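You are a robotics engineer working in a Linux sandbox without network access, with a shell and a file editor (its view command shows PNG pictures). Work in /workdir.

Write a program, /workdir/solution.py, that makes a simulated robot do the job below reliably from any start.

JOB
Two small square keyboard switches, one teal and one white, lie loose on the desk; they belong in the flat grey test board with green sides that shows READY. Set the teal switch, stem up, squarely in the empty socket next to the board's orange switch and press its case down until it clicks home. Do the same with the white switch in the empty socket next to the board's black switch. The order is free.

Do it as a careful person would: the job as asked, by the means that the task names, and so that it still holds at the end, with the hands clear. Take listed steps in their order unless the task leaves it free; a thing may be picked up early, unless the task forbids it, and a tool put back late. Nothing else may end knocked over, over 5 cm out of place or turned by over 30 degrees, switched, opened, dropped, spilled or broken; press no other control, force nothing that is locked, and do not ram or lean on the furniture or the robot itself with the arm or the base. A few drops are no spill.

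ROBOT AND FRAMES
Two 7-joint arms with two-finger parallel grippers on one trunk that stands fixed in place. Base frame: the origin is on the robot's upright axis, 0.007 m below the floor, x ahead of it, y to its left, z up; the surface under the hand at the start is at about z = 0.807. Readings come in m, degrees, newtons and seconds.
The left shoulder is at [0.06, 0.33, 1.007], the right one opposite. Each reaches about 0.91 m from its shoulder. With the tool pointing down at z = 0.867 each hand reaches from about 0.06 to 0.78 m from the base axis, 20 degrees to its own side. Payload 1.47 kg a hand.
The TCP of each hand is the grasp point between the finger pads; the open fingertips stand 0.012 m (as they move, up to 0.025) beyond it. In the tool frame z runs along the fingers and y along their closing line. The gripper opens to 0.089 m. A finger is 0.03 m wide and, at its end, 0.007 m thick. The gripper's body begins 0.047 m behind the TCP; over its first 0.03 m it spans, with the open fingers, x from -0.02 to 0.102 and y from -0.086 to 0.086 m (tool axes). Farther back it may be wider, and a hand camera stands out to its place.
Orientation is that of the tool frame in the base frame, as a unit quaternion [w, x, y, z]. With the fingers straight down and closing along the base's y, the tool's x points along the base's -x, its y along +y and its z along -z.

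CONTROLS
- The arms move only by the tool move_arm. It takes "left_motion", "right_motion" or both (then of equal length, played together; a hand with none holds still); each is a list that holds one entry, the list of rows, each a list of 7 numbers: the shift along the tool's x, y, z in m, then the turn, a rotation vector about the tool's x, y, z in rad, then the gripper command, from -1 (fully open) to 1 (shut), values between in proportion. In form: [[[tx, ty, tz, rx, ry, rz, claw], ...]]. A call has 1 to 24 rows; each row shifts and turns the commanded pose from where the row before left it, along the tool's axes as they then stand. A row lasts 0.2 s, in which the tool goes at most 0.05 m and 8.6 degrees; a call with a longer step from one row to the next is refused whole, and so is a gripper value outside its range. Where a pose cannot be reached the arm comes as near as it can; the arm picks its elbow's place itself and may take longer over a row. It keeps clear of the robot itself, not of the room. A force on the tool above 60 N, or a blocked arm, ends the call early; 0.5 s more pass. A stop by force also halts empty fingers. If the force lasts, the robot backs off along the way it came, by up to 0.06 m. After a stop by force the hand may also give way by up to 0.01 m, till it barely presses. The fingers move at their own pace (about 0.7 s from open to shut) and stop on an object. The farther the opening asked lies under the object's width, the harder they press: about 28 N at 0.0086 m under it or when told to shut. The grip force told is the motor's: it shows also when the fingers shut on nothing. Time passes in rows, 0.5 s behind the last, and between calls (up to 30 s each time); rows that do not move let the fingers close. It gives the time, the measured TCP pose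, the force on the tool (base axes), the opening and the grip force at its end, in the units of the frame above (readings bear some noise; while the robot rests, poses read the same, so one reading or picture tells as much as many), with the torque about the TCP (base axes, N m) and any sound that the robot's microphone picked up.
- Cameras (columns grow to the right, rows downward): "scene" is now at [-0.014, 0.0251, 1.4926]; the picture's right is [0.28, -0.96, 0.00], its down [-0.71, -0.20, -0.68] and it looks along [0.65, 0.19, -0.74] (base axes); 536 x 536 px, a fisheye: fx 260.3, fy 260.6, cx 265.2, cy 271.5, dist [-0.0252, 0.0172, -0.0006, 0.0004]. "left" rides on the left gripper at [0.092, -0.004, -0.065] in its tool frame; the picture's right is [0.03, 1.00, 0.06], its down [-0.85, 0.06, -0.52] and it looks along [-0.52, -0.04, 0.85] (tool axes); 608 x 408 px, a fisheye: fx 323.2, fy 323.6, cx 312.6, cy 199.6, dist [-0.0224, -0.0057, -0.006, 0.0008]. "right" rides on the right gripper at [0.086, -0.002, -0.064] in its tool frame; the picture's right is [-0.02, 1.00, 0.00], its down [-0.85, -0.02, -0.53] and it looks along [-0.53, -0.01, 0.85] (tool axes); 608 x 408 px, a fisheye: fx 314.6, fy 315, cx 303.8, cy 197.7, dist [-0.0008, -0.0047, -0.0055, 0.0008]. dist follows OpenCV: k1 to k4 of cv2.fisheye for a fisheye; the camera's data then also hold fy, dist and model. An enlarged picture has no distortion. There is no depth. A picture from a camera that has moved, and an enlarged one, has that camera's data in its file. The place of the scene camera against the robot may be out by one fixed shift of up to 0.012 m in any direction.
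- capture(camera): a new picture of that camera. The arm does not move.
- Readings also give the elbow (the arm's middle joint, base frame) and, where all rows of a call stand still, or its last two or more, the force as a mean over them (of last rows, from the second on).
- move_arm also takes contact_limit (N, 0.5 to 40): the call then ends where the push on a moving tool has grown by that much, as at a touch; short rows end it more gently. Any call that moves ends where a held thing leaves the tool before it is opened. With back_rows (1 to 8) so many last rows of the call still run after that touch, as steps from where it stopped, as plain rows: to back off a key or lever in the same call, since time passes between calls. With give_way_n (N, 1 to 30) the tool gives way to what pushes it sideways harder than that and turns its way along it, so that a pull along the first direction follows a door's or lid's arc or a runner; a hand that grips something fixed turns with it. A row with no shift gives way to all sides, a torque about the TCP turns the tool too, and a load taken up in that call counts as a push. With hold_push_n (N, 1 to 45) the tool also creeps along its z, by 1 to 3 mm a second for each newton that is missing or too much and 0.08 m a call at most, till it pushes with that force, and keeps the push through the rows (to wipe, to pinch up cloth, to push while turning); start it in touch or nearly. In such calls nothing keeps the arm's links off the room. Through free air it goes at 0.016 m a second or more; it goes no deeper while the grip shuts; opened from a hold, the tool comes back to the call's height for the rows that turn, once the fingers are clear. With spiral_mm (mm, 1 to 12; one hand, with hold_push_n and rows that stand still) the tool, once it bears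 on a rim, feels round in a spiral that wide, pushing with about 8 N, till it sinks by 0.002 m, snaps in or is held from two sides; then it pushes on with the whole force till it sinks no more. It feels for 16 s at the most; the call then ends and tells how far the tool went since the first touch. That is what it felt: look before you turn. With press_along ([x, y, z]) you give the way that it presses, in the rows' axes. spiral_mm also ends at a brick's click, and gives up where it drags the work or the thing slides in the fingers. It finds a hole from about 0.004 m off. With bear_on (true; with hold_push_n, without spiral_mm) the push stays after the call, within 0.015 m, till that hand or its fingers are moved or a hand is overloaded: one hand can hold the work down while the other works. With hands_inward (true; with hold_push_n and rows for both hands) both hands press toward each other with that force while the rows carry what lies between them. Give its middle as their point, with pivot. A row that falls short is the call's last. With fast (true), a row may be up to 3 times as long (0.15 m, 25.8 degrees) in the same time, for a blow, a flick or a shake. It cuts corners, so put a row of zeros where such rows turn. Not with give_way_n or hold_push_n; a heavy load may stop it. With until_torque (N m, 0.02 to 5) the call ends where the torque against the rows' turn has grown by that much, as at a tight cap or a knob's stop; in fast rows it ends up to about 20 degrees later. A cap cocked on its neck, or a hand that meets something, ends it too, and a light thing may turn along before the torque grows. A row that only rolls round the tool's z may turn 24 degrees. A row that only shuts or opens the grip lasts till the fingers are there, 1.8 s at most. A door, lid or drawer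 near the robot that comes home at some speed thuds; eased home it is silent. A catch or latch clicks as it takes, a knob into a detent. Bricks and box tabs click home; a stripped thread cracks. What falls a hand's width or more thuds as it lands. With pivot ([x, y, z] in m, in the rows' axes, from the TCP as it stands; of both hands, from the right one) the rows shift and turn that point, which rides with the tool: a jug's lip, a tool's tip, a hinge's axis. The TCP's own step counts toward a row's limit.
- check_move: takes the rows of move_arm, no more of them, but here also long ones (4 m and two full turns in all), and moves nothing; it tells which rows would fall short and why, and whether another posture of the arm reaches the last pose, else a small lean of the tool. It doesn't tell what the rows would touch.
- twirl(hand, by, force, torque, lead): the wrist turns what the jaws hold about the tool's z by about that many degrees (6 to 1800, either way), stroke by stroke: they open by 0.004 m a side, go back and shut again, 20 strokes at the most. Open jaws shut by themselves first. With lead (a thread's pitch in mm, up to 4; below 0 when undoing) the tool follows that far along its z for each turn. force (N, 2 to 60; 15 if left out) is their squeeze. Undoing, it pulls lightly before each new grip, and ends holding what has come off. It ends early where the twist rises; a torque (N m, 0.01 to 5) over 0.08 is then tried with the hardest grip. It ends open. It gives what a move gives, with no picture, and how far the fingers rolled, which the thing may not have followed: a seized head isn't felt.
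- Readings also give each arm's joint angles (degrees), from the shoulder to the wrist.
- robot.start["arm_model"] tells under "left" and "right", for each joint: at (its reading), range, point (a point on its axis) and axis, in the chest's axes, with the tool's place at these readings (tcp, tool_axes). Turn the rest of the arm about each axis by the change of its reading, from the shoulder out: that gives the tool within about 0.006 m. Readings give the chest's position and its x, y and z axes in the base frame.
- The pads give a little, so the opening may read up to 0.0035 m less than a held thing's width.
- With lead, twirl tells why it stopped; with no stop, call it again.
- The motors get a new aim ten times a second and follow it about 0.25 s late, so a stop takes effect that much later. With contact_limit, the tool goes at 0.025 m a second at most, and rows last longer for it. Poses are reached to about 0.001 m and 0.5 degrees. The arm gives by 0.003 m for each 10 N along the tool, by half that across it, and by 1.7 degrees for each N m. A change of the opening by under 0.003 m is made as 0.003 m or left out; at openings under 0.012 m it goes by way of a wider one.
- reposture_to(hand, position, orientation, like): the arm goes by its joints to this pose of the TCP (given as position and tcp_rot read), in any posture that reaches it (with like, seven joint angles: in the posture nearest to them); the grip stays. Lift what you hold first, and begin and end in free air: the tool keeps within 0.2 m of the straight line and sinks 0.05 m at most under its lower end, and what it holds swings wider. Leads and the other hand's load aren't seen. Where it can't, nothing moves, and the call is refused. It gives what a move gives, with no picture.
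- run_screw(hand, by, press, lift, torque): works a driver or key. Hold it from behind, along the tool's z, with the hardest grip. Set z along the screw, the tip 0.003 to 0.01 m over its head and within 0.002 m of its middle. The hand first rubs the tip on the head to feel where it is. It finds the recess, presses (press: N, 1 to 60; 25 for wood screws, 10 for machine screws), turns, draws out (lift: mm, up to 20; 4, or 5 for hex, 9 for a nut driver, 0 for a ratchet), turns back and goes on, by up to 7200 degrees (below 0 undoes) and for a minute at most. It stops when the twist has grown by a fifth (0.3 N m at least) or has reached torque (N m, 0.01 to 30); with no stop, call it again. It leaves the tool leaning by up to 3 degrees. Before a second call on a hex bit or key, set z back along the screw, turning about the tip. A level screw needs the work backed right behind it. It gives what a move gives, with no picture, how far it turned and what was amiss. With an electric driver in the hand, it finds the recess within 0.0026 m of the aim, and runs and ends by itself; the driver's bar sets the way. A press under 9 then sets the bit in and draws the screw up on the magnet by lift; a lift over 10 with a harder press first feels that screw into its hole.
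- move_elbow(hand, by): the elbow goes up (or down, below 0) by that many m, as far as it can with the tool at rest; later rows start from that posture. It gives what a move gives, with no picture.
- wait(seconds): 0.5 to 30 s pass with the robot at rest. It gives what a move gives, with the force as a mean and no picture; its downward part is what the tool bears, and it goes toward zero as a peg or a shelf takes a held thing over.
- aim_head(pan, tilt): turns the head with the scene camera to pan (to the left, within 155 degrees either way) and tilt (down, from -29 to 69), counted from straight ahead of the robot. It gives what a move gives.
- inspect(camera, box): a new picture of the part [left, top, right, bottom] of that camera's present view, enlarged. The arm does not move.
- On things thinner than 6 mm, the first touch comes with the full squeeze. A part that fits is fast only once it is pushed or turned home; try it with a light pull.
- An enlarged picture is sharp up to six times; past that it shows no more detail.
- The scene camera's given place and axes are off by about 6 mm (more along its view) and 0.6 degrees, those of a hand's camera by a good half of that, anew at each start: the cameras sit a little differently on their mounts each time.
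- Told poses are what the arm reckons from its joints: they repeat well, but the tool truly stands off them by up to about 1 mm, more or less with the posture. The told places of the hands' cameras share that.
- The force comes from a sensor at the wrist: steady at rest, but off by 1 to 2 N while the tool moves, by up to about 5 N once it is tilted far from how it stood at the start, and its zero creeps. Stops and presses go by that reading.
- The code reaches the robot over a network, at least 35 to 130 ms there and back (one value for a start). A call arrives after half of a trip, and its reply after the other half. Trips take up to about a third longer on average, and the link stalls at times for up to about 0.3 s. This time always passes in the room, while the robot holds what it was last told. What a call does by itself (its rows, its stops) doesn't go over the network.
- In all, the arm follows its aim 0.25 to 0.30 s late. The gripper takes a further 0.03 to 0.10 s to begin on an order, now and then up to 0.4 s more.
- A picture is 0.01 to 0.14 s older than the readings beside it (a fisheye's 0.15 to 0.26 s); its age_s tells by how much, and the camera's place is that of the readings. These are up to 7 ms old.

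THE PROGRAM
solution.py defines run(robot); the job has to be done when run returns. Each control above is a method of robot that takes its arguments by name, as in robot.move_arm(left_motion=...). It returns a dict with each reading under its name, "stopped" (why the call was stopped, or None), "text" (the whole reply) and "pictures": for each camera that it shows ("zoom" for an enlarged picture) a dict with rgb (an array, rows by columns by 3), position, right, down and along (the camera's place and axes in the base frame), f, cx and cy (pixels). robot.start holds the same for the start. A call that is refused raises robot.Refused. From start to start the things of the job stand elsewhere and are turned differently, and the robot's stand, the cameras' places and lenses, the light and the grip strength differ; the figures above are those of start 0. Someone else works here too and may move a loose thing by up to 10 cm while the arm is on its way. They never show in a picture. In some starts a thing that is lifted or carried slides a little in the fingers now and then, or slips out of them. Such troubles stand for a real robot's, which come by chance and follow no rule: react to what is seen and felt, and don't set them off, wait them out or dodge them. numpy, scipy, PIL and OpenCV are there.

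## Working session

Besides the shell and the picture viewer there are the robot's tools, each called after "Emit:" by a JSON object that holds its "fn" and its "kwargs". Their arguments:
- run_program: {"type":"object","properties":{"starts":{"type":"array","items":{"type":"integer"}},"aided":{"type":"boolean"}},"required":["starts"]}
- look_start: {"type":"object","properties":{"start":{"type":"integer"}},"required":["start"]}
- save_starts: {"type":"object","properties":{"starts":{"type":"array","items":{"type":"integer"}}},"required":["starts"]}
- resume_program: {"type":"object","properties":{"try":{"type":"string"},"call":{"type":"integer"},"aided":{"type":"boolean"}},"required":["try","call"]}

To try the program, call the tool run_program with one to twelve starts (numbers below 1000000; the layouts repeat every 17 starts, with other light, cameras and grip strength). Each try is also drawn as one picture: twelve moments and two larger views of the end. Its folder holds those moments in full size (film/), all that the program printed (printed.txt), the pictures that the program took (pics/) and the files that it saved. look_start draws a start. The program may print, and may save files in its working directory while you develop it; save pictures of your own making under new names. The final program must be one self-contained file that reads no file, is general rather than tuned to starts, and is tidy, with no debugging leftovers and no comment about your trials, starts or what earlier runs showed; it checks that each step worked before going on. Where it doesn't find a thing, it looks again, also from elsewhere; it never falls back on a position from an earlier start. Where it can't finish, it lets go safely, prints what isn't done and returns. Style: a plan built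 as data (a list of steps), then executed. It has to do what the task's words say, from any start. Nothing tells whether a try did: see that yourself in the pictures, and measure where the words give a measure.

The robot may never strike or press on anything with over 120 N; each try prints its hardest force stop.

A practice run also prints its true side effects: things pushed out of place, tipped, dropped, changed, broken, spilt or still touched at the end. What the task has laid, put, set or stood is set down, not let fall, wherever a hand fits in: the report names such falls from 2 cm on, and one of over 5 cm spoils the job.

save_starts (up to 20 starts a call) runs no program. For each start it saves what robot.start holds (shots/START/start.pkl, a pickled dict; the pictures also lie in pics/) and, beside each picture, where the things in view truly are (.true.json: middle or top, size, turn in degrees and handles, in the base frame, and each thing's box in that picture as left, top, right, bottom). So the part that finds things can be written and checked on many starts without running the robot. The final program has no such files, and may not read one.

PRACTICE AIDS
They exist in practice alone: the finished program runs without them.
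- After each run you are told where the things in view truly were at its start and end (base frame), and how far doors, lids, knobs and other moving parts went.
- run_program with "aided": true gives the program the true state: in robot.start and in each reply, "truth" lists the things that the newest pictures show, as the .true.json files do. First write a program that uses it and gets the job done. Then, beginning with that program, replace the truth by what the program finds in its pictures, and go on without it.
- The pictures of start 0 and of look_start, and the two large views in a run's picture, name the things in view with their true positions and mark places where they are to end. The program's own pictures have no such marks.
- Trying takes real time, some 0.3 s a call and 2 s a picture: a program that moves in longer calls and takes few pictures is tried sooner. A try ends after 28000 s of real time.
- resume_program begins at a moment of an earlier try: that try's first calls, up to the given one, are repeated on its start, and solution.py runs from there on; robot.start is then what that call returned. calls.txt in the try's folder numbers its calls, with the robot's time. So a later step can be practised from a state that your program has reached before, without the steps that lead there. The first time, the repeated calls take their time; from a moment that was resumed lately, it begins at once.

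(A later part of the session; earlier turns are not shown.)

```bash
cd /workdir && cp dev/core.py solution.py && wc solution.py && cat solution.py
```

```text
  916  4786 41562 solution.py
"""Seats the teal and the white keyboard switch in the test board.

Things are spotted by colour in top views of the desk, then measured by fitting their
edges in enlarged pictures from the hand's camera. Lengths are in metres and angles in
degrees; only the shapes are drawn in millimetres.
"""
from collections import namedtuple
from contextlib import suppress
from enum import IntEnum
from functools import cached_property
from itertools import product

import cv2
import numpy as np
from scipy.spatial import ConvexHull
from scipy.spatial.transform import Rotation

MM = 0.001
X, Y, Z = np.eye(3)

NEIGHBOURS = {"teal": "orange", "white": "black"}
TRIES = 15

ROUGH_DESK_HEIGHT = 0.8
DESK_MIDDLE = np.array([0.5, 0.05])
BOARD_HEIGHT = 20 * MM
SEAT_DEPTH = 3.5 * MM
CARRY_GAP = 20 * MM
HOVER_GAP = 40 * MM
TRAVEL_HEIGHT = ROUGH_DESK_HEIGHT + 0.11
SURVEY_HEIGHT = ROUGH_DESK_HEIGHT + 0.22

FULL_OPENING = 88.7 * MM
LOOK_OPENING = 34 * MM
PICK_PLAY = 8.5 * MM
PRESS_OPENING = 8.5 * MM
TCP_TO_TIPS = 24.7 * MM
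TCP_TO_WRIST = 0.247
WRIST_REACH = 0.7
EASY_POSTURE = [70, -35, -40, 120, -20, 85, -143]
EASY_YAW = 25

# Ways to move a switch that lies badly: the tool's lean as it takes it and as it sets it down,
# and how far across the fingers the switch then sits.
ROLLS = ((10, -55, -5 * MM), (-55, 10, -5 * MM), (0, 0, 0), (0, 0, -9 * MM), (0, 0, 13 * MM))
ROLL_YAW = 100
CROWDED = 1000

NUDGES = 0.8 * MM * np.array([0 * X, 0 * X, -X - Y, X + Y, Y - X, X - Y])
TOUCH_FORCE = 3
BLOCKED_FORCE = 7
PRESS_FORCES = (12, 20, 28, 36, 45)
LAST_PUSH = 2.5 * MM


class Setback(Exception):
    """A step did not work."""


class DeadEnd(Setback):
    """A step failed in a way that trying again seldom mends."""


# ---------------------------------------------------------------- geometry

def turn(axis, degrees=1.0):
    return Rotation.from_rotvec(degrees * axis, degrees=True).as_matrix()


def twist(axes):
    return Rotation.from_matrix(axes).as_rotvec(degrees=True)


def unit(vector):
    return vector / (np.linalg.norm(vector) + 1e-12)


def grid(half_x, half_y, step):
    x, y = np.meshgrid(*(step * np.arange(-round(half / step), round(half / step) + 1) for half in (half_x, half_y)))
    return np.dstack([x, y, 0 * x])


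class Pose(namedtuple("Pose", "at axes")):
    """A frame; a @ b is the frame that lies at b within a."""

    def __matmul__(self, other):
        return Pose(self.outer(other.at), self.axes @ other.axes)

    def outer(self, points):
        return self.at + np.asarray(points) @ self.axes.T

    def inner(self, points):
        return (np.asarray(points) - self.at) @ self.axes

    def shifted(self, by):
        return Pose(self.at + by, self.axes)

    def at_height(self, z):
        return Pose(np.r_[self.at[:2], z], self.axes)

    def turned(self, axis, angles):
        return [Pose(self.at, self.axes @ turn(axis, angle)) for angle in angles]

    def quarter_turns(self):
        return self.turned(Z, (0, 90, 180, 270))

    @property
    def inverse(self):
        return Pose(-self.at @ self.axes, self.axes.T)

    @property
    def yaw(self):
        return np.degrees(np.arctan2(-self.axes[0, 1], self.axes[1, 1]))

    @property
    def tilt(self):
        return np.degrees(np.arccos(np.clip(self.axes[2, 2], -1, 1)))

    @property
    def level(self):
        return Pose(self.at, turn(Z, self.yaw))


# ---------------------------------------------------------------- shapes

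def ring(half_x, half_y, z, x=0.0, y=0.0):
    return MM * np.array([[x + i * half_x, y + j * half_y, z] for i, j in ((-1, -1), (1, -1), (1, 1), (-1, 1))])


def block(half_x, half_y, low, high, x=0.0, y=0.0):
    return np.array([ring(half_x, half_y, z, x, y) for z in (low, high)])


def loop(corners):
    return list(zip(corners, np.roll(corners, -1, axis=0)))


class Shape:
    """The edges of convex solids and some loose lines, cut in pieces; screens only hide edges."""

    def __init__(self, solids=(), lines=(), screens=(), piece=1.2 * MM):
        lines = list(lines)
        for rings in solids:
            lines += [line for corners in rings for line in loop(corners)]
            lines += [line for low, high in zip(rings, rings[1:]) for line in zip(low, high)]
        pieces = []
        for start, end in lines:
            cuts = np.linspace(start, end, 1 + max(1, round(np.linalg.norm(end - start) / piece)))
            pieces += zip(cuts, cuts[1:])
        self.pieces = np.array(pieces)
        self.points = self.pieces.mean(axis=1)
        self.hulls = [ConvexHull(np.vstack(rings)).equations for rings in (*solids, *screens)]

    def seen_from(self, eye):
        seen = np.ones(len(self.points), bool)
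        for planes in self.hulls:
            outside = self.points @ planes[:, :3].T + planes[:, 3] + 0.02 * MM
            rate = (eye - self.points) @ planes[:, :3].T + 1e-12
            enter = np.where(rate < 0, -outside / rate, 0).max(axis=1)
            leave = np.where(rate > 0, -outside / rate, 1).min(axis=1)
            seen &= enter >= leave
        return self.pieces[seen]


# A switch's origin is under its foot; a socket's and the board's lie in the board's top.
SWITCH_PARTS = [block(7, 7, 0, 4.95),
                np.array([*block(7.8, 7.8, 4.95, 5.95), ring(5.5, 5.5, 12.45)]),
                block(2.15, 0.7, 12.45, 16.45),
                block(0.7, 2.15, 12.45, 16.45)]
SWITCH_MIDDLE = 8 * MM * Z
BOARD_TOP = ring(85, 42.5, 0)
SOCKET_PLACES = [MM * np.array([x, 15, 0]) for x in (-60, -20, 20, 60)]
SOCKET_RIM = ring(8.4, 8.4, 0)

SWITCH = Shape(SWITCH_PARTS)
HELD_SWITCH = Shape(SWITCH_PARTS, screens=[block(15, 4, 6.5, 40, y=side) for side in (-11.2, 11.2)])
SOCKET = Shape(lines=loop(SOCKET_RIM))
BOARD = Shape([part + place - SEAT_DEPTH * Z for place in SOCKET_PLACES[1:3] for part in SWITCH_PARTS[1:2]],
              [line for corners in (BOARD_TOP, ring(31.8, 9.8, 0.5, -30, -26),
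                                    *(SOCKET_RIM + place for place in SOCKET_PLACES)) for line in loop(corners)],
              piece=4 * MM)


def attitudes(yaws, tilts, rolls):
    """Poses of a switch about its middle."""
    return [Pose(np.zeros(3), turn(Z, yaw) @ turn(Y, tilt) @ turn(Z, roll)) @ Pose(-SWITCH_MIDDLE, np.eye(3))
            for yaw, tilt, roll in product(yaws, tilts, rolls)]


STANDING = attitudes(range(0, 90, 9), [0], [0])
TIPPED = attitudes(range(0, 360, 10), range(18, 181, 18), [0])
ASKEW = attitudes(range(0, 360, 12), range(18, 180, 18), [22, 45, 68])


def resting(switch, height):
    """The switch's pose with its lowest point at that height."""
    return switch.shifted((height - switch.outer(SWITCH.points)[:, 2].min()) * Z)


def finger_outline(opening):
    """The fingers' outline as their camera sees it, in the tool's frame."""
    one = MM * np.array([[(17.8, 3, 19.85), (17.8, 5.8, 19.85)], [(17.9, 6.15, 19), (17.9, 6.2, 11)],
                         [(-10, -0.5, 20.85), (11, -0.5, 20.95)], [(-11.6, -0.5, 19), (-11.7, -0.5, 0)],
                         [(10, 9, 11.25), (10, 11.5, 11.25)]]) + opening / 2 * Y
    return Shape(lines=[*one, *one * [1, -1, 1]])


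# ---------------------------------------------------------------- pictures

def sample(image, pixels):
    return cv2.remap(image, np.float32(pixels), None, cv2.INTER_LINEAR, borderMode=cv2.BORDER_REPLICATE)


def camera_of(picture):
    axes = np.array([picture[name] for name in ("right", "down", "along")]).T
    return Pose(np.array(picture["position"]), turn(twist(axes)))


class View:
    """A picture with its lens and the camera's pose."""

    def __init__(self, picture, camera=None):
        self.rgb = np.float32(picture["rgb"])
        self.camera = camera or camera_of(picture)
        self.focal = np.array([picture["f"], picture.get("fy", picture["f"])])
        self.centre = np.array([picture["cx"], picture["cy"]])
        self.dist = picture["dist"] if picture.get("model") == "fisheye" else None
        self.size = np.array(self.rgb.shape[1::-1])

    def project(self, points):
        local = self.camera.inner(points)
        flat, depth = local[..., :2], local[..., 2:]
        if self.dist is None:
            return self.centre + self.focal * flat / np.maximum(depth, 1e-6)
        radius = np.linalg.norm(flat, axis=-1, keepdims=True) + 1e-12
        angle = np.arctan2(radius, depth)
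        bent = angle * np.polyval([*self.dist[::-1], 1], angle ** 2)
        return self.centre + self.focal * flat / radius * bent

    def colours(self, points):
        return sample(self.rgb, self.project(points))

    def patch(self, pose, half):
        return np.median(self.colours(pose.outer(grid(half, half, MM))), axis=(0, 1))

    def trace(self, shape, pose):
        """The pieces in sight: their middles on the shape, and their ends, normals and lengths in the picture."""
        pieces = shape.seen_from(pose.inner(self.camera.at))
        ends = self.project(pose.outer(pieces))
        along = ends[:, 1] - ends[:, 0]
        lengths = np.linalg.norm(along, axis=1)
        keep = ((ends > 4) & (ends < self.size - 5)).all(axis=(1, 2)) & (lengths > 1.5)
        return pieces[keep].mean(axis=1), ends[keep], along[keep, ::-1] * [1, -1] / lengths[keep, None], lengths[keep]

    @cached_property
    def tones(self):
        """Brightness and two colour differences, each in units of its grain."""
        tones = cv2.GaussianBlur(self.rgb @ np.float32([[1, 1, 1], [1, -1, 0], [1, 1, -2]]).T, (0, 0), 0.8)
        grain = np.median(np.abs(np.diff(tones, axis=1)), axis=(0, 1))
        return np.float32(tones / np.maximum(1.5 * grain, [1.0, 0.4, 0.7]))

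    @cached_property
    def edge_ways(self):
        """The edges' directions at half size, as doubled angles so that their sign drops out."""
        down, right = np.gradient(cv2.pyrDown(self.tones), axis=(0, 1))
        xx, yy, xy = (right ** 2).sum(axis=2), (down ** 2).sum(axis=2), (right * down).sum(axis=2)
        ways = np.dstack([xx - yy, 2 * xy]) / (xx + yy + 16)[..., None]
        return cv2.GaussianBlur(ways, (0, 0), 1) - cv2.GaussianBlur(ways, (0, 0), 5)


# ---------------------------------------------------------------- spotting by colour

def spot_board(view):
    """The rough pose at which the desk looks most like the board."""
    def tones(rgb):
        return np.float32(np.log(rgb + 20) @ [[0.3, 2], [0.4, -1], [0.3, -1]])

    step = 3 * MM
    places = grid(0.096, 0.054, step) / MM
    drawing = np.full(places.shape, [160.0, 120, 90])
    for x, y, half_x, half_y, rgb in [(0, 0, 85, 42.5, (115, 110, 105)), (60, -26, 8, 8, (170, 160, 140)),
                                      (-30, -26, 32, 10, (35, 35, 40)), (-30, -26, 26, 5, (160, 165, 175)),
                                      (-60, 15, 8.4, 8.4, (45, 60, 50)), (60, 15, 8.4, 8.4, (45, 60, 50)),
                                      (-20, 15, 8, 8, (160, 105, 60)), (20, 15, 8, 8, (42, 40, 38))]:
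        drawing[(np.abs(places - [x, y, 0]) <= [half_x, half_y, 0]).all(axis=2)] = rgb
    pattern = tones(cv2.GaussianBlur(drawing, (0, 0), 0.8))
    desk = grid(0.4, 0.4, step)
    found = []
    for yaw in range(0, 360, 6):
        frame = Pose(np.r_[DESK_MIDDLE, ROUGH_DESK_HEIGHT + BOARD_HEIGHT], turn(Z, yaw))
        scores = cv2.matchTemplate(tones(view.colours(frame.outer(desk))), pattern, cv2.TM_CCOEFF_NORMED)
        _, score, _, (column, row) = cv2.minMaxLoc(scores)
        found.append((score, Pose(frame.outer(desk[row, column] - MM * places[0, 0]), frame.axes)))
    return ranked(found)[0][1]


def over_board(board, points):
    return (np.abs(board.inner(points)[..., :2]) < BOARD_TOP[2, :2]).all(axis=-1)


def spot_switches(view, colour, near, board):
    """The places round that point where a patch of a switch's size and colour stands out from a plain ground."""
    places = grid(0.38, 0.46, 2 * MM) + [*DESK_MIDDLE, board.at[2] - 5 * MM]
    weights = {"teal": (-1, 0.6, 0.4), "white": (-0.4, 0, 1)}[colour]
    tone = cv2.blur(np.log(view.colours(places) + 20) @ np.float32(weights), (5, 5))
    circle = [np.rint(11 * turn(Z, angle)[0, :2]).astype(int) for angle in range(0, 360, 30)]
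    around = np.sort([np.roll(tone, step, (0, 1)) for step in circle], axis=0)
    standing = (tone - around[-2]) / (around[-2] - around[3] + 0.05)
    standing /= 1 + (np.linalg.norm(places[..., :2] - near, axis=2) / 0.25) ** 2 + 2 * over_board(board, places)
    peaks = (standing == cv2.dilate(standing, np.ones((15, 15)))) & (standing > 0.15)
    return places[peaks][np.argsort(-standing[peaks])[:5]]


def colour_of(view, switch, grey):
    """The name of a switch's colour, judged against what the camera makes of the board's grey."""
    red, green, blue = view.patch(switch.shifted(11 * MM * switch.axes[:, 2]), 4 * MM) / grey
    if red > 1.4 * blue:
        return "orange"
    if green < 0.7:
        return "black"
    return "teal" if red < 0.4 * (green + blue) else "white"


# ---------------------------------------------------------------- measuring by edges

def ranked(scored):
    return sorted(scored, key=lambda entry: -entry[0])


def slide(view, shape, pose, reach):
    """Shifts the pose across the view to where the shape's edges match best; gives a score too."""
    middles, ends, normals, lengths = view.trace(shape, pose)
    if len(middles) < 8:
        return 0.0, pose
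    cell = 2 * view.camera.inner(pose.outer(middles.mean(axis=0)))[2] / view.focal[0]
    span = int(reach / cell) + 1
    spots = np.rint(np.linspace(ends[:, 0], ends[:, 1], 9)[1::2] / 2).astype(int)
    low, high = spots.min(axis=(0, 1)), spots.max(axis=(0, 1)) + 1
    ways = np.stack([normals[:, 0] ** 2 - normals[:, 1] ** 2, 2 * normals.prod(axis=1)], axis=1)
    stencil = np.zeros((*(high - low)[::-1], 2), np.float32)
    np.add.at(stencil, (spots[..., 1] - low[1], spots[..., 0] - low[0]), ways * lengths[:, None] / lengths.sum())
    field = np.pad(view.edge_ways, ((span, span), (span, span), (0, 0)))
    field = field[low[1]:high[1] + 2 * span, low[0]:high[0] + 2 * span]
    _, score, _, best = cv2.minMaxLoc(cv2.matchTemplate(field, stencil, cv2.TM_CCORR))
    return score, pose.shifted(view.camera.axes[:, :2] @ (np.array(best) - span) * cell)


def nearest_edges(view, ends, normals, reach):
    """For each piece, how many pixels along its normal an edge lies, and how clear that is (0 to 1)."""
    steps = np.arange(-reach - 2.0, reach + 2.1, 0.5)
    spots = np.linspace(ends[:, 0], ends[:, 1], 11)[1::2, :, None] + steps[:, None] * normals[:, None]
    profile = np.mean([sample(view.tones, row) for row in spots], axis=0)
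    slope = np.linalg.norm(profile[:, 4:] - profile[:, :-4], axis=2) / 2
    before, here, after, steps = slope[:, :-4], slope[:, 2:-2], slope[:, 4:], steps[4:-4]
    peaks = (here >= slope[:, 1:-3]) & (here >= slope[:, 3:-1]) & (2 * here > 1.04 * (before + after))
    clarity = peaks * here ** 2 / (here ** 2 + 9)
    best = (np.arange(len(ends)), (clarity * np.exp(-(steps / reach) ** 2)).argmax(axis=1))
< truncated lines 360-620 >
...f the desk: first of the given place, then from elsewhere."""
        elsewhere = DESK_MIDDLE + [(0, 0.2), (0.1, -0.15), (-0.15, 0), (0.1, 0.1), (-0.15, 0.25)]
        for place, yaw in [(near, EASY_YAW), (near + [0.05, 0.1], ROLL_YAW), *product(elsewhere, [EASY_YAW])]:
            tool = Pose(np.r_[np.clip(place - [0.03, 0], [0.3, -0.1], [0.58, 0.3]), SURVEY_HEIGHT],
                        turn(Z, self.hand.outward * yaw) @ turn(Y, 180))
            while not self.hand.reaches(tool):
                tool = tool.shifted(0.02 * unit(self.hand.shoulder - tool.at))
            self.hand.travel(tool, LOOK_OPENING)
            if not self.hand.calibrated:
                self.hand.calibrate()
            yield self.hand.look()

    def make_room(self, _):
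        self.hands[1].park()

    def find_board(self, _):
        for wide in self.look_round(self.board.at[:2]):
            rough = spot_board(wide)
            view = self.hand.zoom(rough.at, 0.11)
            share, board = fit(view, BOARD, rough.turned(Z, (-4, -2, 0, 2, 4)), 15 * MM)
            grey = view.patch(board, 40 * MM)
            places = [Pose(board.outer(place), board.level.axes) for place in SOCKET_PLACES]
            sockets = {colour_of(view, places[fitted].shifted(-SEAT_DEPTH * Z), grey): places[empty]
                       for fitted, empty in ((1, 0), (2, 3))}
            if share > 0.5 and set(sockets) == set(NEIGHBOURS.values()):
                self.board, self.grey = board, grey
                for switch in self.switches:
                    switch.socket = sockets[switch.neighbour]
                return
        raise DeadEnd("it is not to be seen")

    def examine(self, place):
        """The pose, whichever way up, and the colour of a switch near that place, if there is one."""
        view = self.hand.zoom(place, 28 * MM)
        fits = [(0.0, None)]
        for poses, least in ((STANDING, 0.55), (TIPPED, 0.66), (ASKEW, 0.66)):
            share, pose = fit(view, SWITCH, [pose.shifted(place) for pose in poses], 14 * MM, tilt=4)
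            if share > least and 0 < pose.outer(SWITCH_MIDDLE)[2] - self.desk_height < 45 * MM:
                fits.append((share, pose))
            if fits[-1][0] > 0.72:
                break
        _, pose = ranked(fits)[0]
        return pose, pose and colour_of(view, pose, self.grey)

    def pick_out(self, switch, wide):
        """Looks for the switch in a wide view; tells whether it is there."""
        for place in spot_switches(wide, switch.colour, switch.whereabouts, self.board):
            pose, colour = self.examine(place)
            if colour == switch.colour:
                switch.pose, switch.first_pose = pose, switch.first_pose or pose
                return True
        return False

    def find_switch(self, switch):
        for wide in self.look_round(switch.whereabouts):
            if self.pick_out(switch, wide):
                if not switch.in_socket(switch.pose):
                    switch.stage = Stage.LOOSE
                for other in self.switches:
                    if other is not switch and other.stage == Stage.LOOSE:
                        self.pick_out(other, wide)
                return
        raise DeadEnd("it is not to be seen")

    def remeasure(self, switch, reach):
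        """Refines the switch's pose; tells whether it is still within that reach of where it was."""
        view = self.hand.zoom(switch.pose.outer(SWITCH_MIDDLE), 14 * MM + reach)
        share, pose = fit(view, SWITCH, switch.pose.turned(Z @ switch.pose.axes, (-6, 0, 6)), reach, tilt=1)
        if share > 0.55:
            switch.pose = pose
        return share > 0.55

    def obstacles(self, switch):
        others = [other.pose.outer(SWITCH.points) for other in self.switches if other.pose and other is not switch]
        return np.vstack([self.board.outer(BOARD.points), *others])

    def cost(self, way, switch):
        """A way's effort, with much added for whatever lies where its open fingers would be."""
        x, y, z = (way.start @ way.grip.inverse).inner(self.obstacles(switch)).T
        up = TCP_TO_TIPS - z
        half_width = opening_for(way.grip) / 2 + 9 * MM + up / 2
        crowding = np.sum((np.abs(x - 3 * MM) < 17 * MM) & (np.abs(y) < half_width) & (up > 0))
        return way.effort + 250 * (way.hand is not self.hand) + CROWDED * np.sqrt(crowding)

    def best(self, ways, switch):
        ways = [way for way in ways if all(way.hand.reaches(pose @ way.grip.inverse) for pose in (way.start, way.goal))]
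        return min(ways, key=lambda way: self.cost(way, switch), default=None)

    def ways_to_socket(self, switch):
        for hand, lean, start, goal in product(self.hands, (0, 8, 15), switch.pose.quarter_turns(),
                                               switch.socket.quarter_turns()):
            effort = 15 * lean + sum(abs(hand.outward * pose.yaw - EASY_YAW) for pose in (start, goal))
            yield Way(effort, hand, grip_with(lean), start, goal)

    def clear_place(self, switch, hand):
        """A place near where the switch first stood, at which the hand has room to roll it."""
        first = switch.first_pose.at_height(self.desk_height).at + SWITCH_MIDDLE
        places = first + grid(0.12, 0.12, 0.02).reshape(-1, 3)
        room = np.linalg.norm(places[:, None, :2] - self.obstacles(switch)[:, :2], axis=2).min(axis=1)
        return min((place for place in places[(room > 45 * MM) & ~over_board(self.board, places)]
                    if hand.reaches(tips_at(place, hand.outward * ROLL_YAW, 15))),
                   key=lambda place: np.linalg.norm(place - first), default=first)

    def ways_to_clear_place(self, switch):
        middle = switch.pose.outer(SWITCH_MIDDLE)
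        for hand in self.hands:
            place = self.clear_place(switch, hand)
            for yaw, (lean, last_lean, across) in product(range(0, 360, 3), ROLLS):
                if lean >= 0 or np.linalg.norm(middle - place) < 30 * MM:
                    grip = tips_at(middle - MM * Z, yaw, lean, across).inverse @ switch.pose
                    goal = tips_at(place, hand.outward * ROLL_YAW, last_lean, across) @ grip
                    skew = np.degrees(np.arccos(min(1, np.abs(grip.axes[1]).max())))
                    effort = 2 * goal.tilt + 5 * skew + 100 * abs(grip.axes[1, 2]) + abs(across) / MM
                    yield Way(effort, hand, grip, switch.pose, resting(goal, self.desk_height))

    def adopt(self, way, switch):
        if way is None:
            raise Setback("no hand can take it from there")
        self.grip, switch.pose = way.grip, way.start
        if way.hand is not self.hand:
            self.hand.park()
            self.hand = way.hand

    def stand_up(self, switch):
        """Moves and rolls a switch that is tipped or hemmed in, until it stands in the clear on its foot."""
        for _ in range(6):
            direct = self.best(self.ways_to_socket(switch), switch)
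            if switch.pose.tilt < 10 and direct and self.cost(direct, switch) < CROWDED:
                return
            way = self.best(self.ways_to_clear_place(switch), switch)
            self.adopt(way, switch)
            self.approach(switch)
            self.pick_up(switch)
            switch.pose = way.goal
            self.let_go(switch)
            pose, _ = self.examine(way.goal.outer(SWITCH_MIDDLE))
            if pose is None:
                raise Setback("it is not where it was set down")
            switch.pose = pose
        raise Setback("it keeps falling over")

    def choose_grip(self, switch):
        way = self.best(self.ways_to_socket(switch), switch)
        self.adopt(way, switch)
        switch.socket = way.goal

    def tool_at(self, pose, above=0.0):
        """The tool's pose that has the switch, in the present grip, so far above the given pose."""
        return pose.shifted(above * Z) @ self.grip.inverse

    def approach(self, switch):
        hand = self.hand
        hand.travel(self.tool_at(switch.pose, HOVER_GAP), LOOK_OPENING)
        hand.calibrate()
        if not (hand.calibrated and self.remeasure(switch, 12 * MM)):
            hand.barred.append(hand.aim)
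            raise Setback("the camera does not make it out where it was")

    def pick_up(self, switch):
        hand = self.hand
        hand.go(self.tool_at(switch.pose, 20 * MM), opening_for(self.grip))
        if hand.touch(self.tool_at(switch.pose)) and (self.held.at - switch.pose.at)[2] > 3 * MM:
            hand.barred.append(hand.aim)
            raise Setback("the fingers met something on the way down")
        self.remeasure(switch, 2 * MM)
        hand.move(hand.aim, opening=0)
        if not 13 * MM < hand.width < opening_for(self.grip) - 6 * MM:
            hand.move(hand.aim, opening_for(self.grip))
            raise Setback("the fingers did not shut on its case")
        self.grip = hand.pose.inverse @ switch.pose

    def carry_over(self, place):
        """Takes the held switch over a place, just high enough to clear the board's switches."""
        self.hand.go(self.tool_at(resting(place, self.board.at[2] + CARRY_GAP)), pace=0.025)
        if not self.hand.holding:
            raise Setback("it slipped out of the fingers")

    def line_up(self, switch, heights):
        """Measures the held switch and its socket in one picture; other heights of the rim steady its depth."""
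        self.carry_over(switch.socket.shifted(4 * MM * switch.socket.axes[:, 0]))
        view = self.hand.zoom(switch.socket.at + 15 * MM * Z, 26 * MM)
        share, socket = fit(view, SOCKET, [switch.socket], 8 * MM)
        red, green, blue = view.patch(socket, 5 * MM) / self.grey
        if share < 0.8 or green < 0.54 * (red + blue):
            raise Setback("the empty socket with its green floor is no longer where it was")
        share, held = fit(view, HELD_SWITCH, self.held.turned(Y, (-10, 0, 10)), 6 * MM, tilt=3)
        if share < 0.5:
            raise Setback("it does not sit squarely in the fingers")
        sight = socket.at - view.camera.at
        switch.socket = socket.level.shifted((np.median([socket.at[2], *heights]) - socket.at[2]) * sight / sight[2])
        self.grip = self.hand.pose.inverse @ held

    def set_in(self, switch):
        hand = self.hand
        heights = [self.board.at[2], switch.pose.at[2] + BOARD_HEIGHT * (not over_board(self.board, switch.pose.at))]
        self.carry_over(switch.pose)
        for nudge in NUDGES:
            self.line_up(switch, heights)
            goal = switch.socket.shifted(switch.socket.axes @ nudge)
            hand.go(self.tool_at(goal, 16 * MM))
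            met = hand.touch(self.tool_at(goal, -7 * MM))
            if hand.clicked or met and hand.holding and switch.in_socket(self.held):
                switch.pose = self.held
                return
            heights.append(self.held.at[2])
        raise Setback("it keeps landing on the socket's rim")

    def press_home(self, switch):
        """Presses the case down: by the grip, and failing that with the fingertips on either side of the stem."""
        if self.hand.press_until_click():
            return
        self.check(switch)
        self.choose_grip(switch)
        self.approach(switch)
        self.hand.go(self.tool_at(switch.pose, 16 * MM), PRESS_OPENING)
        if not (self.hand.touch(self.tool_at(switch.pose)) and self.hand.press_until_click()):
            raise DeadEnd("it did not click")

    def let_go(self, switch):
        """Frees the hand; a switch that it carries is first set down, as near to its noted pose as it can be."""
        hand = self.hand
        if hand.holding and switch.stage < Stage.INSERTED:
            with suppress(Setback):
                self.carry_over(self.held)
                self.carry_over(switch.pose)
            if hand.holding:
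                hand.touch(self.tool_at(resting(self.held, self.desk_height), -5 * MM))
        if hand.opening == 0:
            switch.pose = self.held
        if hand.opening <= PRESS_OPENING:
            hand.move(hand.aim, opening_for(self.grip))
        hand.rise(self.board.at[2] + TCP_TO_TIPS + HOVER_GAP)

    def check(self, switch):
        self.let_go(switch)
        if not (self.remeasure(switch, 10 * MM) and switch.in_socket(switch.pose)):
            raise Setback("it is not to be seen in its socket")

    def withdraw(self, _):
        self.hand.park()


# ---------------------------------------------------------------- the plan

Step = namedtuple("Step", "title action switch outcome", defaults=(None, None))


def build_plan(switches):
    plan = [Step("make room", Job.make_room)]
    for switch in switches:
        name = f"the {switch.colour} switch"
        plan += [Step("find the board", Job.find_board, switch),
                 Step(f"find {name}", Job.find_switch, switch),
                 Step(f"stand {name} up", Job.stand_up, switch, Stage.UPRIGHT),
                 Step(f"choose a grip on {name}", Job.choose_grip, switch),
                 Step(f"go to {name}", Job.approach, switch),
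                 Step(f"pick up {name}", Job.pick_up, switch, Stage.HELD),
                 Step(f"set {name} in its socket", Job.set_in, switch, Stage.INSERTED),
                 Step(f"press {name} home", Job.press_home, switch, Stage.CLICKED),
                 Step(f"release and check {name}", Job.check, switch, Stage.CHECKED)]
    return plan + [Step("take the hand away", Job.withdraw)]


def trouble_with(step, job):
    """Does a step, unless its outcome holds already; gives what went wrong, if anything did."""
    if step.outcome and step.switch.stage >= step.outcome:
        return None
    try:
        step.action(job, step.switch)
    except (Setback, job.robot.Refused) as trouble:
        print(f"Could not {step.title}: {trouble}")
        return trouble
    if step.outcome:
        step.switch.stage = step.outcome
    return None


def execute(plan, job):
    """Does the steps in turn. After a setback the hand is freed and that switch's steps begin anew."""
    waiting = list(plan)
    while waiting:
        step = waiting.pop(0)
        switch, trouble = step.switch, trouble_with(step, job)
        if trouble is None or switch is None:
            continue
        trouble_with(Step("free the hand", Job.let_go, switch), job)
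        if switch.stage < Stage.CLICKED:
            switch.stage = Stage.LOOSE
        switch.tries -= TRIES / 3 if isinstance(trouble, DeadEnd) else 1
        again = [other for other in plan if other.switch is switch and switch.tries > 0]
        waiting = again + [other for other in waiting if other.switch is not switch]


def run(robot):
    switches = [Switch(colour, neighbour) for colour, neighbour in NEIGHBOURS.items()]
    execute(build_plan(switches), Job(robot, switches))
    for switch in switches:
        verdict = "Done" if switch.stage == Stage.CHECKED else "NOT done"
        print(f"{verdict}: seating the {switch.colour} switch next to the {switch.neighbour} one.")
```

```bash
cd /workdir && sed -n 355,625p solution.py
```

```text
    peaks = (here >= slope[:, 1:-3]) & (here >= slope[:, 3:-1]) & (2 * here > 1.04 * (before + after))
    clarity = peaks * here ** 2 / (here ** 2 + 9)
    best = (np.arange(len(ends)), (clarity * np.exp(-(steps / reach) ** 2)).argmax(axis=1))
    fraction = (after - before)[best] / np.maximum(2 * (2 * here - before - after)[best], 1e-6)
    return steps[best[1]] + np.clip(fraction, -0.5, 0.5), clarity[best]


def settle(view, shape, guess, tilt):
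    """Draws a near pose onto the edges; gives the share of the outline that then lies on an edge too."""
    def posed(change):
        return Pose(guess.at + MM * change[:3], turn(change[3:]) @ guess.axes)

    stiffness = np.array([10.0, 10, 10, tilt, tilt, 10]) ** -2
    change = np.zeros(6)
    for reach in (8, 6, 4, 3, 2, 2):
        middles, ends, normals, lengths = view.trace(shape, posed(change))
        if len(middles) < 8:
            return 0.0, guess
        offsets, clarity = nearest_edges(view, ends, normals, reach)
        nudged = np.array([view.project(posed(change + nudge).outer(middles)) for nudge in 0.01 * np.eye(6)])
        rates = ((nudged - view.project(posed(change).outer(middles))) * normals).sum(axis=2) / 0.01
        misses = offsets
        for _ in range(5):
            weighted = rates * clarity * lengths / 8 / (misses ** 2 + (reach / 4) ** 2)
            step = np.linalg.solve(weighted @ rates.T + np.diag(stiffness), weighted @ offsets - stiffness * change)
            misses = offsets - step @ rates
        change = change + step
    return np.average((clarity > 0.25) & (np.abs(misses) < 0.8), weights=lengths), posed(change)


def fit(view, shape, guesses, reach, tilt=0.5):
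    """The shape's best pose within reach of the guesses, whose tilt may be that far off; with its share of edges."""
    slid = ranked(slide(view, shape, guess.shifted(depth * unit(guess.at - view.camera.at)), reach)
                  for guess in guesses for depth in np.linspace(-reach, reach, 5))
    return ranked(settle(view, shape, pose, tilt) for _, pose in slid[:5])[0]


# ---------------------------------------------------------------- the hands

class Hand:
    """One arm with its gripper and camera."""

    def __init__(self, robot, side):
        self.robot, self.side = robot, side
        self.outward = 1 if side == "left" else -1
        self.shoulder = np.array([0.06, 0.33 * self.outward, 1.007])
        self.parked = Pose(self.shoulder + [0.22, 0, 0.07], turn(Y, 180))
        self.opening = FULL_OPENING
        self.clicked = False
        self.barred = []
        self.read(robot.start)
        self.aim = self.pose
        self.wide = View(robot.start["pictures"][side])
        self.mount = self.told_mount = self.pose.inverse @ self.wide.camera

    def read(self, reply):
        w, x, y, z = reply[f"{self.side}_tcp_rot"]
        self.pose = Pose(np.array(reply[f"{self.side}_position"]), Rotation.from_quat([x, y, z, w]).as_matrix())
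        self.width = reply[f"{self.side}_grip_width"]
        self.force = np.linalg.norm(reply[f"{self.side}_ft_force"])
        self.joints = reply[f"{self.side}_joint angles"]
        self.clicked |= any(sound in str(reply.get("heard")) for sound in ("snap", "click"))

    @property
    def claw(self):
        return 1 - 2 * self.opening / FULL_OPENING

    @property
    def holding(self):
        return self.opening == 0 and self.width > 2.5 * MM

    @property
    def calibrated(self):
        return self.mount is not self.told_mount

    def reaches(self, tool):
        """Whether the pose suits the arm, and none straight above or below it has failed before."""
        wrist = tool.outer(-TCP_TO_WRIST * Z)
        leans_well = tool.tilt > (120 if self.outward * (wrist - tool.at)[1] > 0.7 * TCP_TO_WRIST else 155)
        failed = any(np.linalg.norm((tool.at - other.at)[:2]) < 7 * MM
                     and np.linalg.norm(twist(other.axes.T @ tool.axes)) < 5 for other in self.barred)
        return (np.linalg.norm(wrist - self.shoulder) < WRIST_REACH and -50 < self.outward * tool.yaw <= 130
                and leans_well and not failed)

    def move(self, goal, opening=None, pace=0.035, **options):
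        """Eases straight to the goal, by rows no longer than the pace; gives the reason if it was stopped."""
        if opening is not None:
            self.opening = opening
        start = self.aim
        shift, spin = goal.at - start.at, twist(start.axes.T @ goal.axes)
        count = 1 + int(np.pi / 2 * max(np.linalg.norm(shift) / pace, np.linalg.norm(spin) / 8))
        parts = (1 - np.cos(np.linspace(0, np.pi, count + 1))) / 2
        rows = [np.r_[part * shift @ start.axes @ turn(spin, done), part * np.radians(spin), self.claw].tolist()
                for done, part in zip(parts, np.diff(parts))]
        for first in range(0, count, 24):
            reply = self.robot.move_arm(**{f"{self.side}_motion": [rows[first:first + 24]]}, **options)
            self.read(reply)
            if reply["stopped"]:
                done = np.clip((self.pose.at - start.at) @ shift / (shift @ shift + 1e-12), 0, 1)
                on_the_way = Pose(start.at + done * shift, start.axes @ turn(spin, done))
                self.aim = self.pose if "measured" in reply["stopped"] else on_the_way
                return reply["stopped"]
        self.aim = goal
        return None

    def go(self, goal, opening=None, pace=0.035):
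        """A move through free air. Rows start from the arm's aim, whose reckoning is drawn toward the readings."""
        for _ in range(3):
            stopped = self.move(goal, opening, min(pace, 3 * MM + np.linalg.norm(goal.at - self.aim.at) / 3))
            miss = self.aim.inverse @ self.pose
            if not stopped and np.linalg.norm(miss.at) < 2.5 * MM and np.linalg.norm(twist(miss.axes)) < 1.5:
                self.aim = self.aim @ Pose(miss.at / 4, turn(twist(miss.axes) / 4))
                return
            if not stopped and self.force > BLOCKED_FORCE:
                raise Setback("the hand met something")
            self.aim = self.pose
            if stopped and "left the tool" not in stopped:
                break
            if stopped and self.opening == 0:
                raise Setback("it slipped out of the fingers")
        self.barred.append(goal)
        raise Setback(stopped or "the arm does not reach")

    def touch(self, goal):
        """Feels its way toward the goal, and listens anew for a click; tells whether it met something."""
        self.clicked = False
        return bool(self.move(goal, pace=2.5 * MM, contact_limit=TOUCH_FORCE))

    def press(self, force):
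        """Pushes straight down with that force."""
        still = [0, 0, 0, 0, 0, 0, self.claw]
        self.read(self.robot.move_arm(**{f"{self.side}_motion": [[still] * 8]}, hold_push_n=force,
                                      press_along=(-Z @ self.pose.axes).tolist()))
        self.aim = self.pose

    def press_until_click(self):
        """Presses harder by steps, then eases off; tells whether there was a click."""
        for force in PRESS_FORCES:
            if not self.clicked:
                self.press(force)
        if not self.clicked:
            self.move(self.aim.shifted(-LAST_PUSH * Z), pace=MM)
        self.press(1)
        return self.clicked

    def rise(self, height):
        if self.aim.at[2] < height - MM:
            self.go(self.aim.at_height(height))

    def travel(self, goal, opening):
        """Takes the empty hand to the goal, above everything that lies on the desk."""
        self.rise(TRAVEL_HEIGHT)
        self.unwind()
        if goal.at[2] < TRAVEL_HEIGHT:
            self.go(goal.at_height(TRAVEL_HEIGHT), opening)
        self.go(goal, opening)

    def park(self):
        self.rise(TRAVEL_HEIGHT)
        stopped = self.move(self.parked)
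        self.aim = self.pose
        if np.linalg.norm(self.pose.at - self.parked.at) > 0.06:
            raise Setback(stopped or "the arm does not get out of the way")

    def unwind(self):
        """Changes the arm's posture, where it can, if its shoulder or wrist is wound up toward its end."""
        if not 0 < self.joints[0] < 115 or self.joints[6] > 90:
            self.park()
            with suppress(self.robot.Refused):
                self.read(self.robot.reposture_to(hand=self.side, position=self.parked.at.tolist(),
                                                  orientation=[0, 0, 1, 0], like=EASY_POSTURE))
            self.aim = self.pose

    def rest(self):
        """Waits until the arm has stopped swaying."""
        for _ in range(6):
            before = self.pose.at
            self.read(self.robot.wait(seconds=0.5))
            if np.linalg.norm(self.pose.at - before) < 0.3 * MM:
                break

    def look(self):
        return View(self.robot.capture(camera=self.side)["pictures"][self.side], self.pose @ self.mount)

    def zoom(self, point, radius):
        """An enlarged picture of what lies within that radius of the point."""
        self.rest()
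        camera = self.pose @ self.mount
        local = camera.inner(point)
        half = int(np.clip(self.wide.focal[0] * radius / np.linalg.norm(local), 45, 200))
        middle = np.clip(self.wide.project(self.wide.camera.outer(local)), half, self.wide.size - half).astype(int)
        reply = self.robot.inspect(camera=self.side, box=np.r_[middle - half, middle + half].tolist())
        return View(reply["pictures"]["zoom"], camera)

    def calibrate(self):
        """Finds how the camera truly sits on the hand, from where it sees the fingers."""
        view = self.zoom(self.pose.outer([0.005, 0, 0.018]), 0.035)
        share, tool = fit(view, finger_outline(self.width), [self.pose], 12 * MM, tilt=0.3)
        if share > 0.8:
            self.mount = tool.inverse @ view.camera


# ---------------------------------------------------------------- the steps

class Stage(IntEnum):
    LOOSE, UPRIGHT, HELD, INSERTED, CLICKED, CHECKED = range(6)


class Switch:
    """What is known of one switch that is to be seated."""

    def __init__(self, colour, neighbour):
        self.colour, self.neighbour = colour, neighbour
        self.pose = self.first_pose = self.socket = None
        self.stage = Stage.LOOSE
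        self.tries = TRIES

    @property
    def whereabouts(self):
        return self.pose.at[:2] if self.pose else DESK_MIDDLE

    def in_socket(self, pose):
        offset = self.socket.inner(pose.at)
        sunk = offset[2] < (1.5 if self.stage >= Stage.CLICKED else -1.3) * MM
        return sunk and np.linalg.norm(offset[:2]) < 12 * MM and pose.tilt < 7


Way = namedtuple("Way", "effort hand grip start goal")


def tips_at(point, yaw, lean, across=0.0):
    """The tool's pose that has the point between its fingertips, so far across their width."""
    return Pose(point, turn(Z, yaw) @ turn(Y, 180 - lean)) @ Pose(-across * X - TCP_TO_TIPS * Z, np.eye(3))


def grip_with(lean):
    """A switch's pose in the tool's frame, held by its case with its foot standing out below the fingers."""
    return tips_at(MM * (5.7 * Z + np.sin(np.radians(lean)) * np.array([25, 0, 15])), 0, lean).inverse


def opening_for(grip):
    return 2 * np.abs(grip.outer(SWITCH.points)[:, 1]).max() + PICK_PLAY


class Job:
    """The steps of the job, and what they have found out so far."""

    def __init__(self, robot, switches):
        self.robot, self.switches = robot, switches
        self.hands = [Hand(robot, "left"), Hand(robot, "right")]
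        self.hand = self.hands[0]
        self.board = spot_board(View(robot.start["pictures"]["scene"]))
        self.grey = self.grip = None

    @property
    def held(self):
        return self.hand.pose @ self.grip

    @property
    def desk_height(self):
        return self.board.at[2] - BOARD_HEIGHT

    def look_round(self, near):
        """Wide views of the desk: first of the given place, then from elsewhere."""
        elsewhere = DESK_MIDDLE + [(0, 0.2), (0.1, -0.15), (-0.15, 0), (0.1, 0.1), (-0.15, 0.25)]
        for place, yaw in [(near, EASY_YAW), (near + [0.05, 0.1], ROLL_YAW), *product(elsewhere, [EASY_YAW])]:
            tool = Pose(np.r_[np.clip(place - [0.03, 0], [0.3, -0.1], [0.58, 0.3]), SURVEY_HEIGHT],
                        turn(Z, self.hand.outward * yaw) @ turn(Y, 180))
            while not self.hand.reaches(tool):
                tool = tool.shifted(0.02 * unit(self.hand.shoulder - tool.at))
            self.hand.travel(tool, LOOK_OPENING)
```

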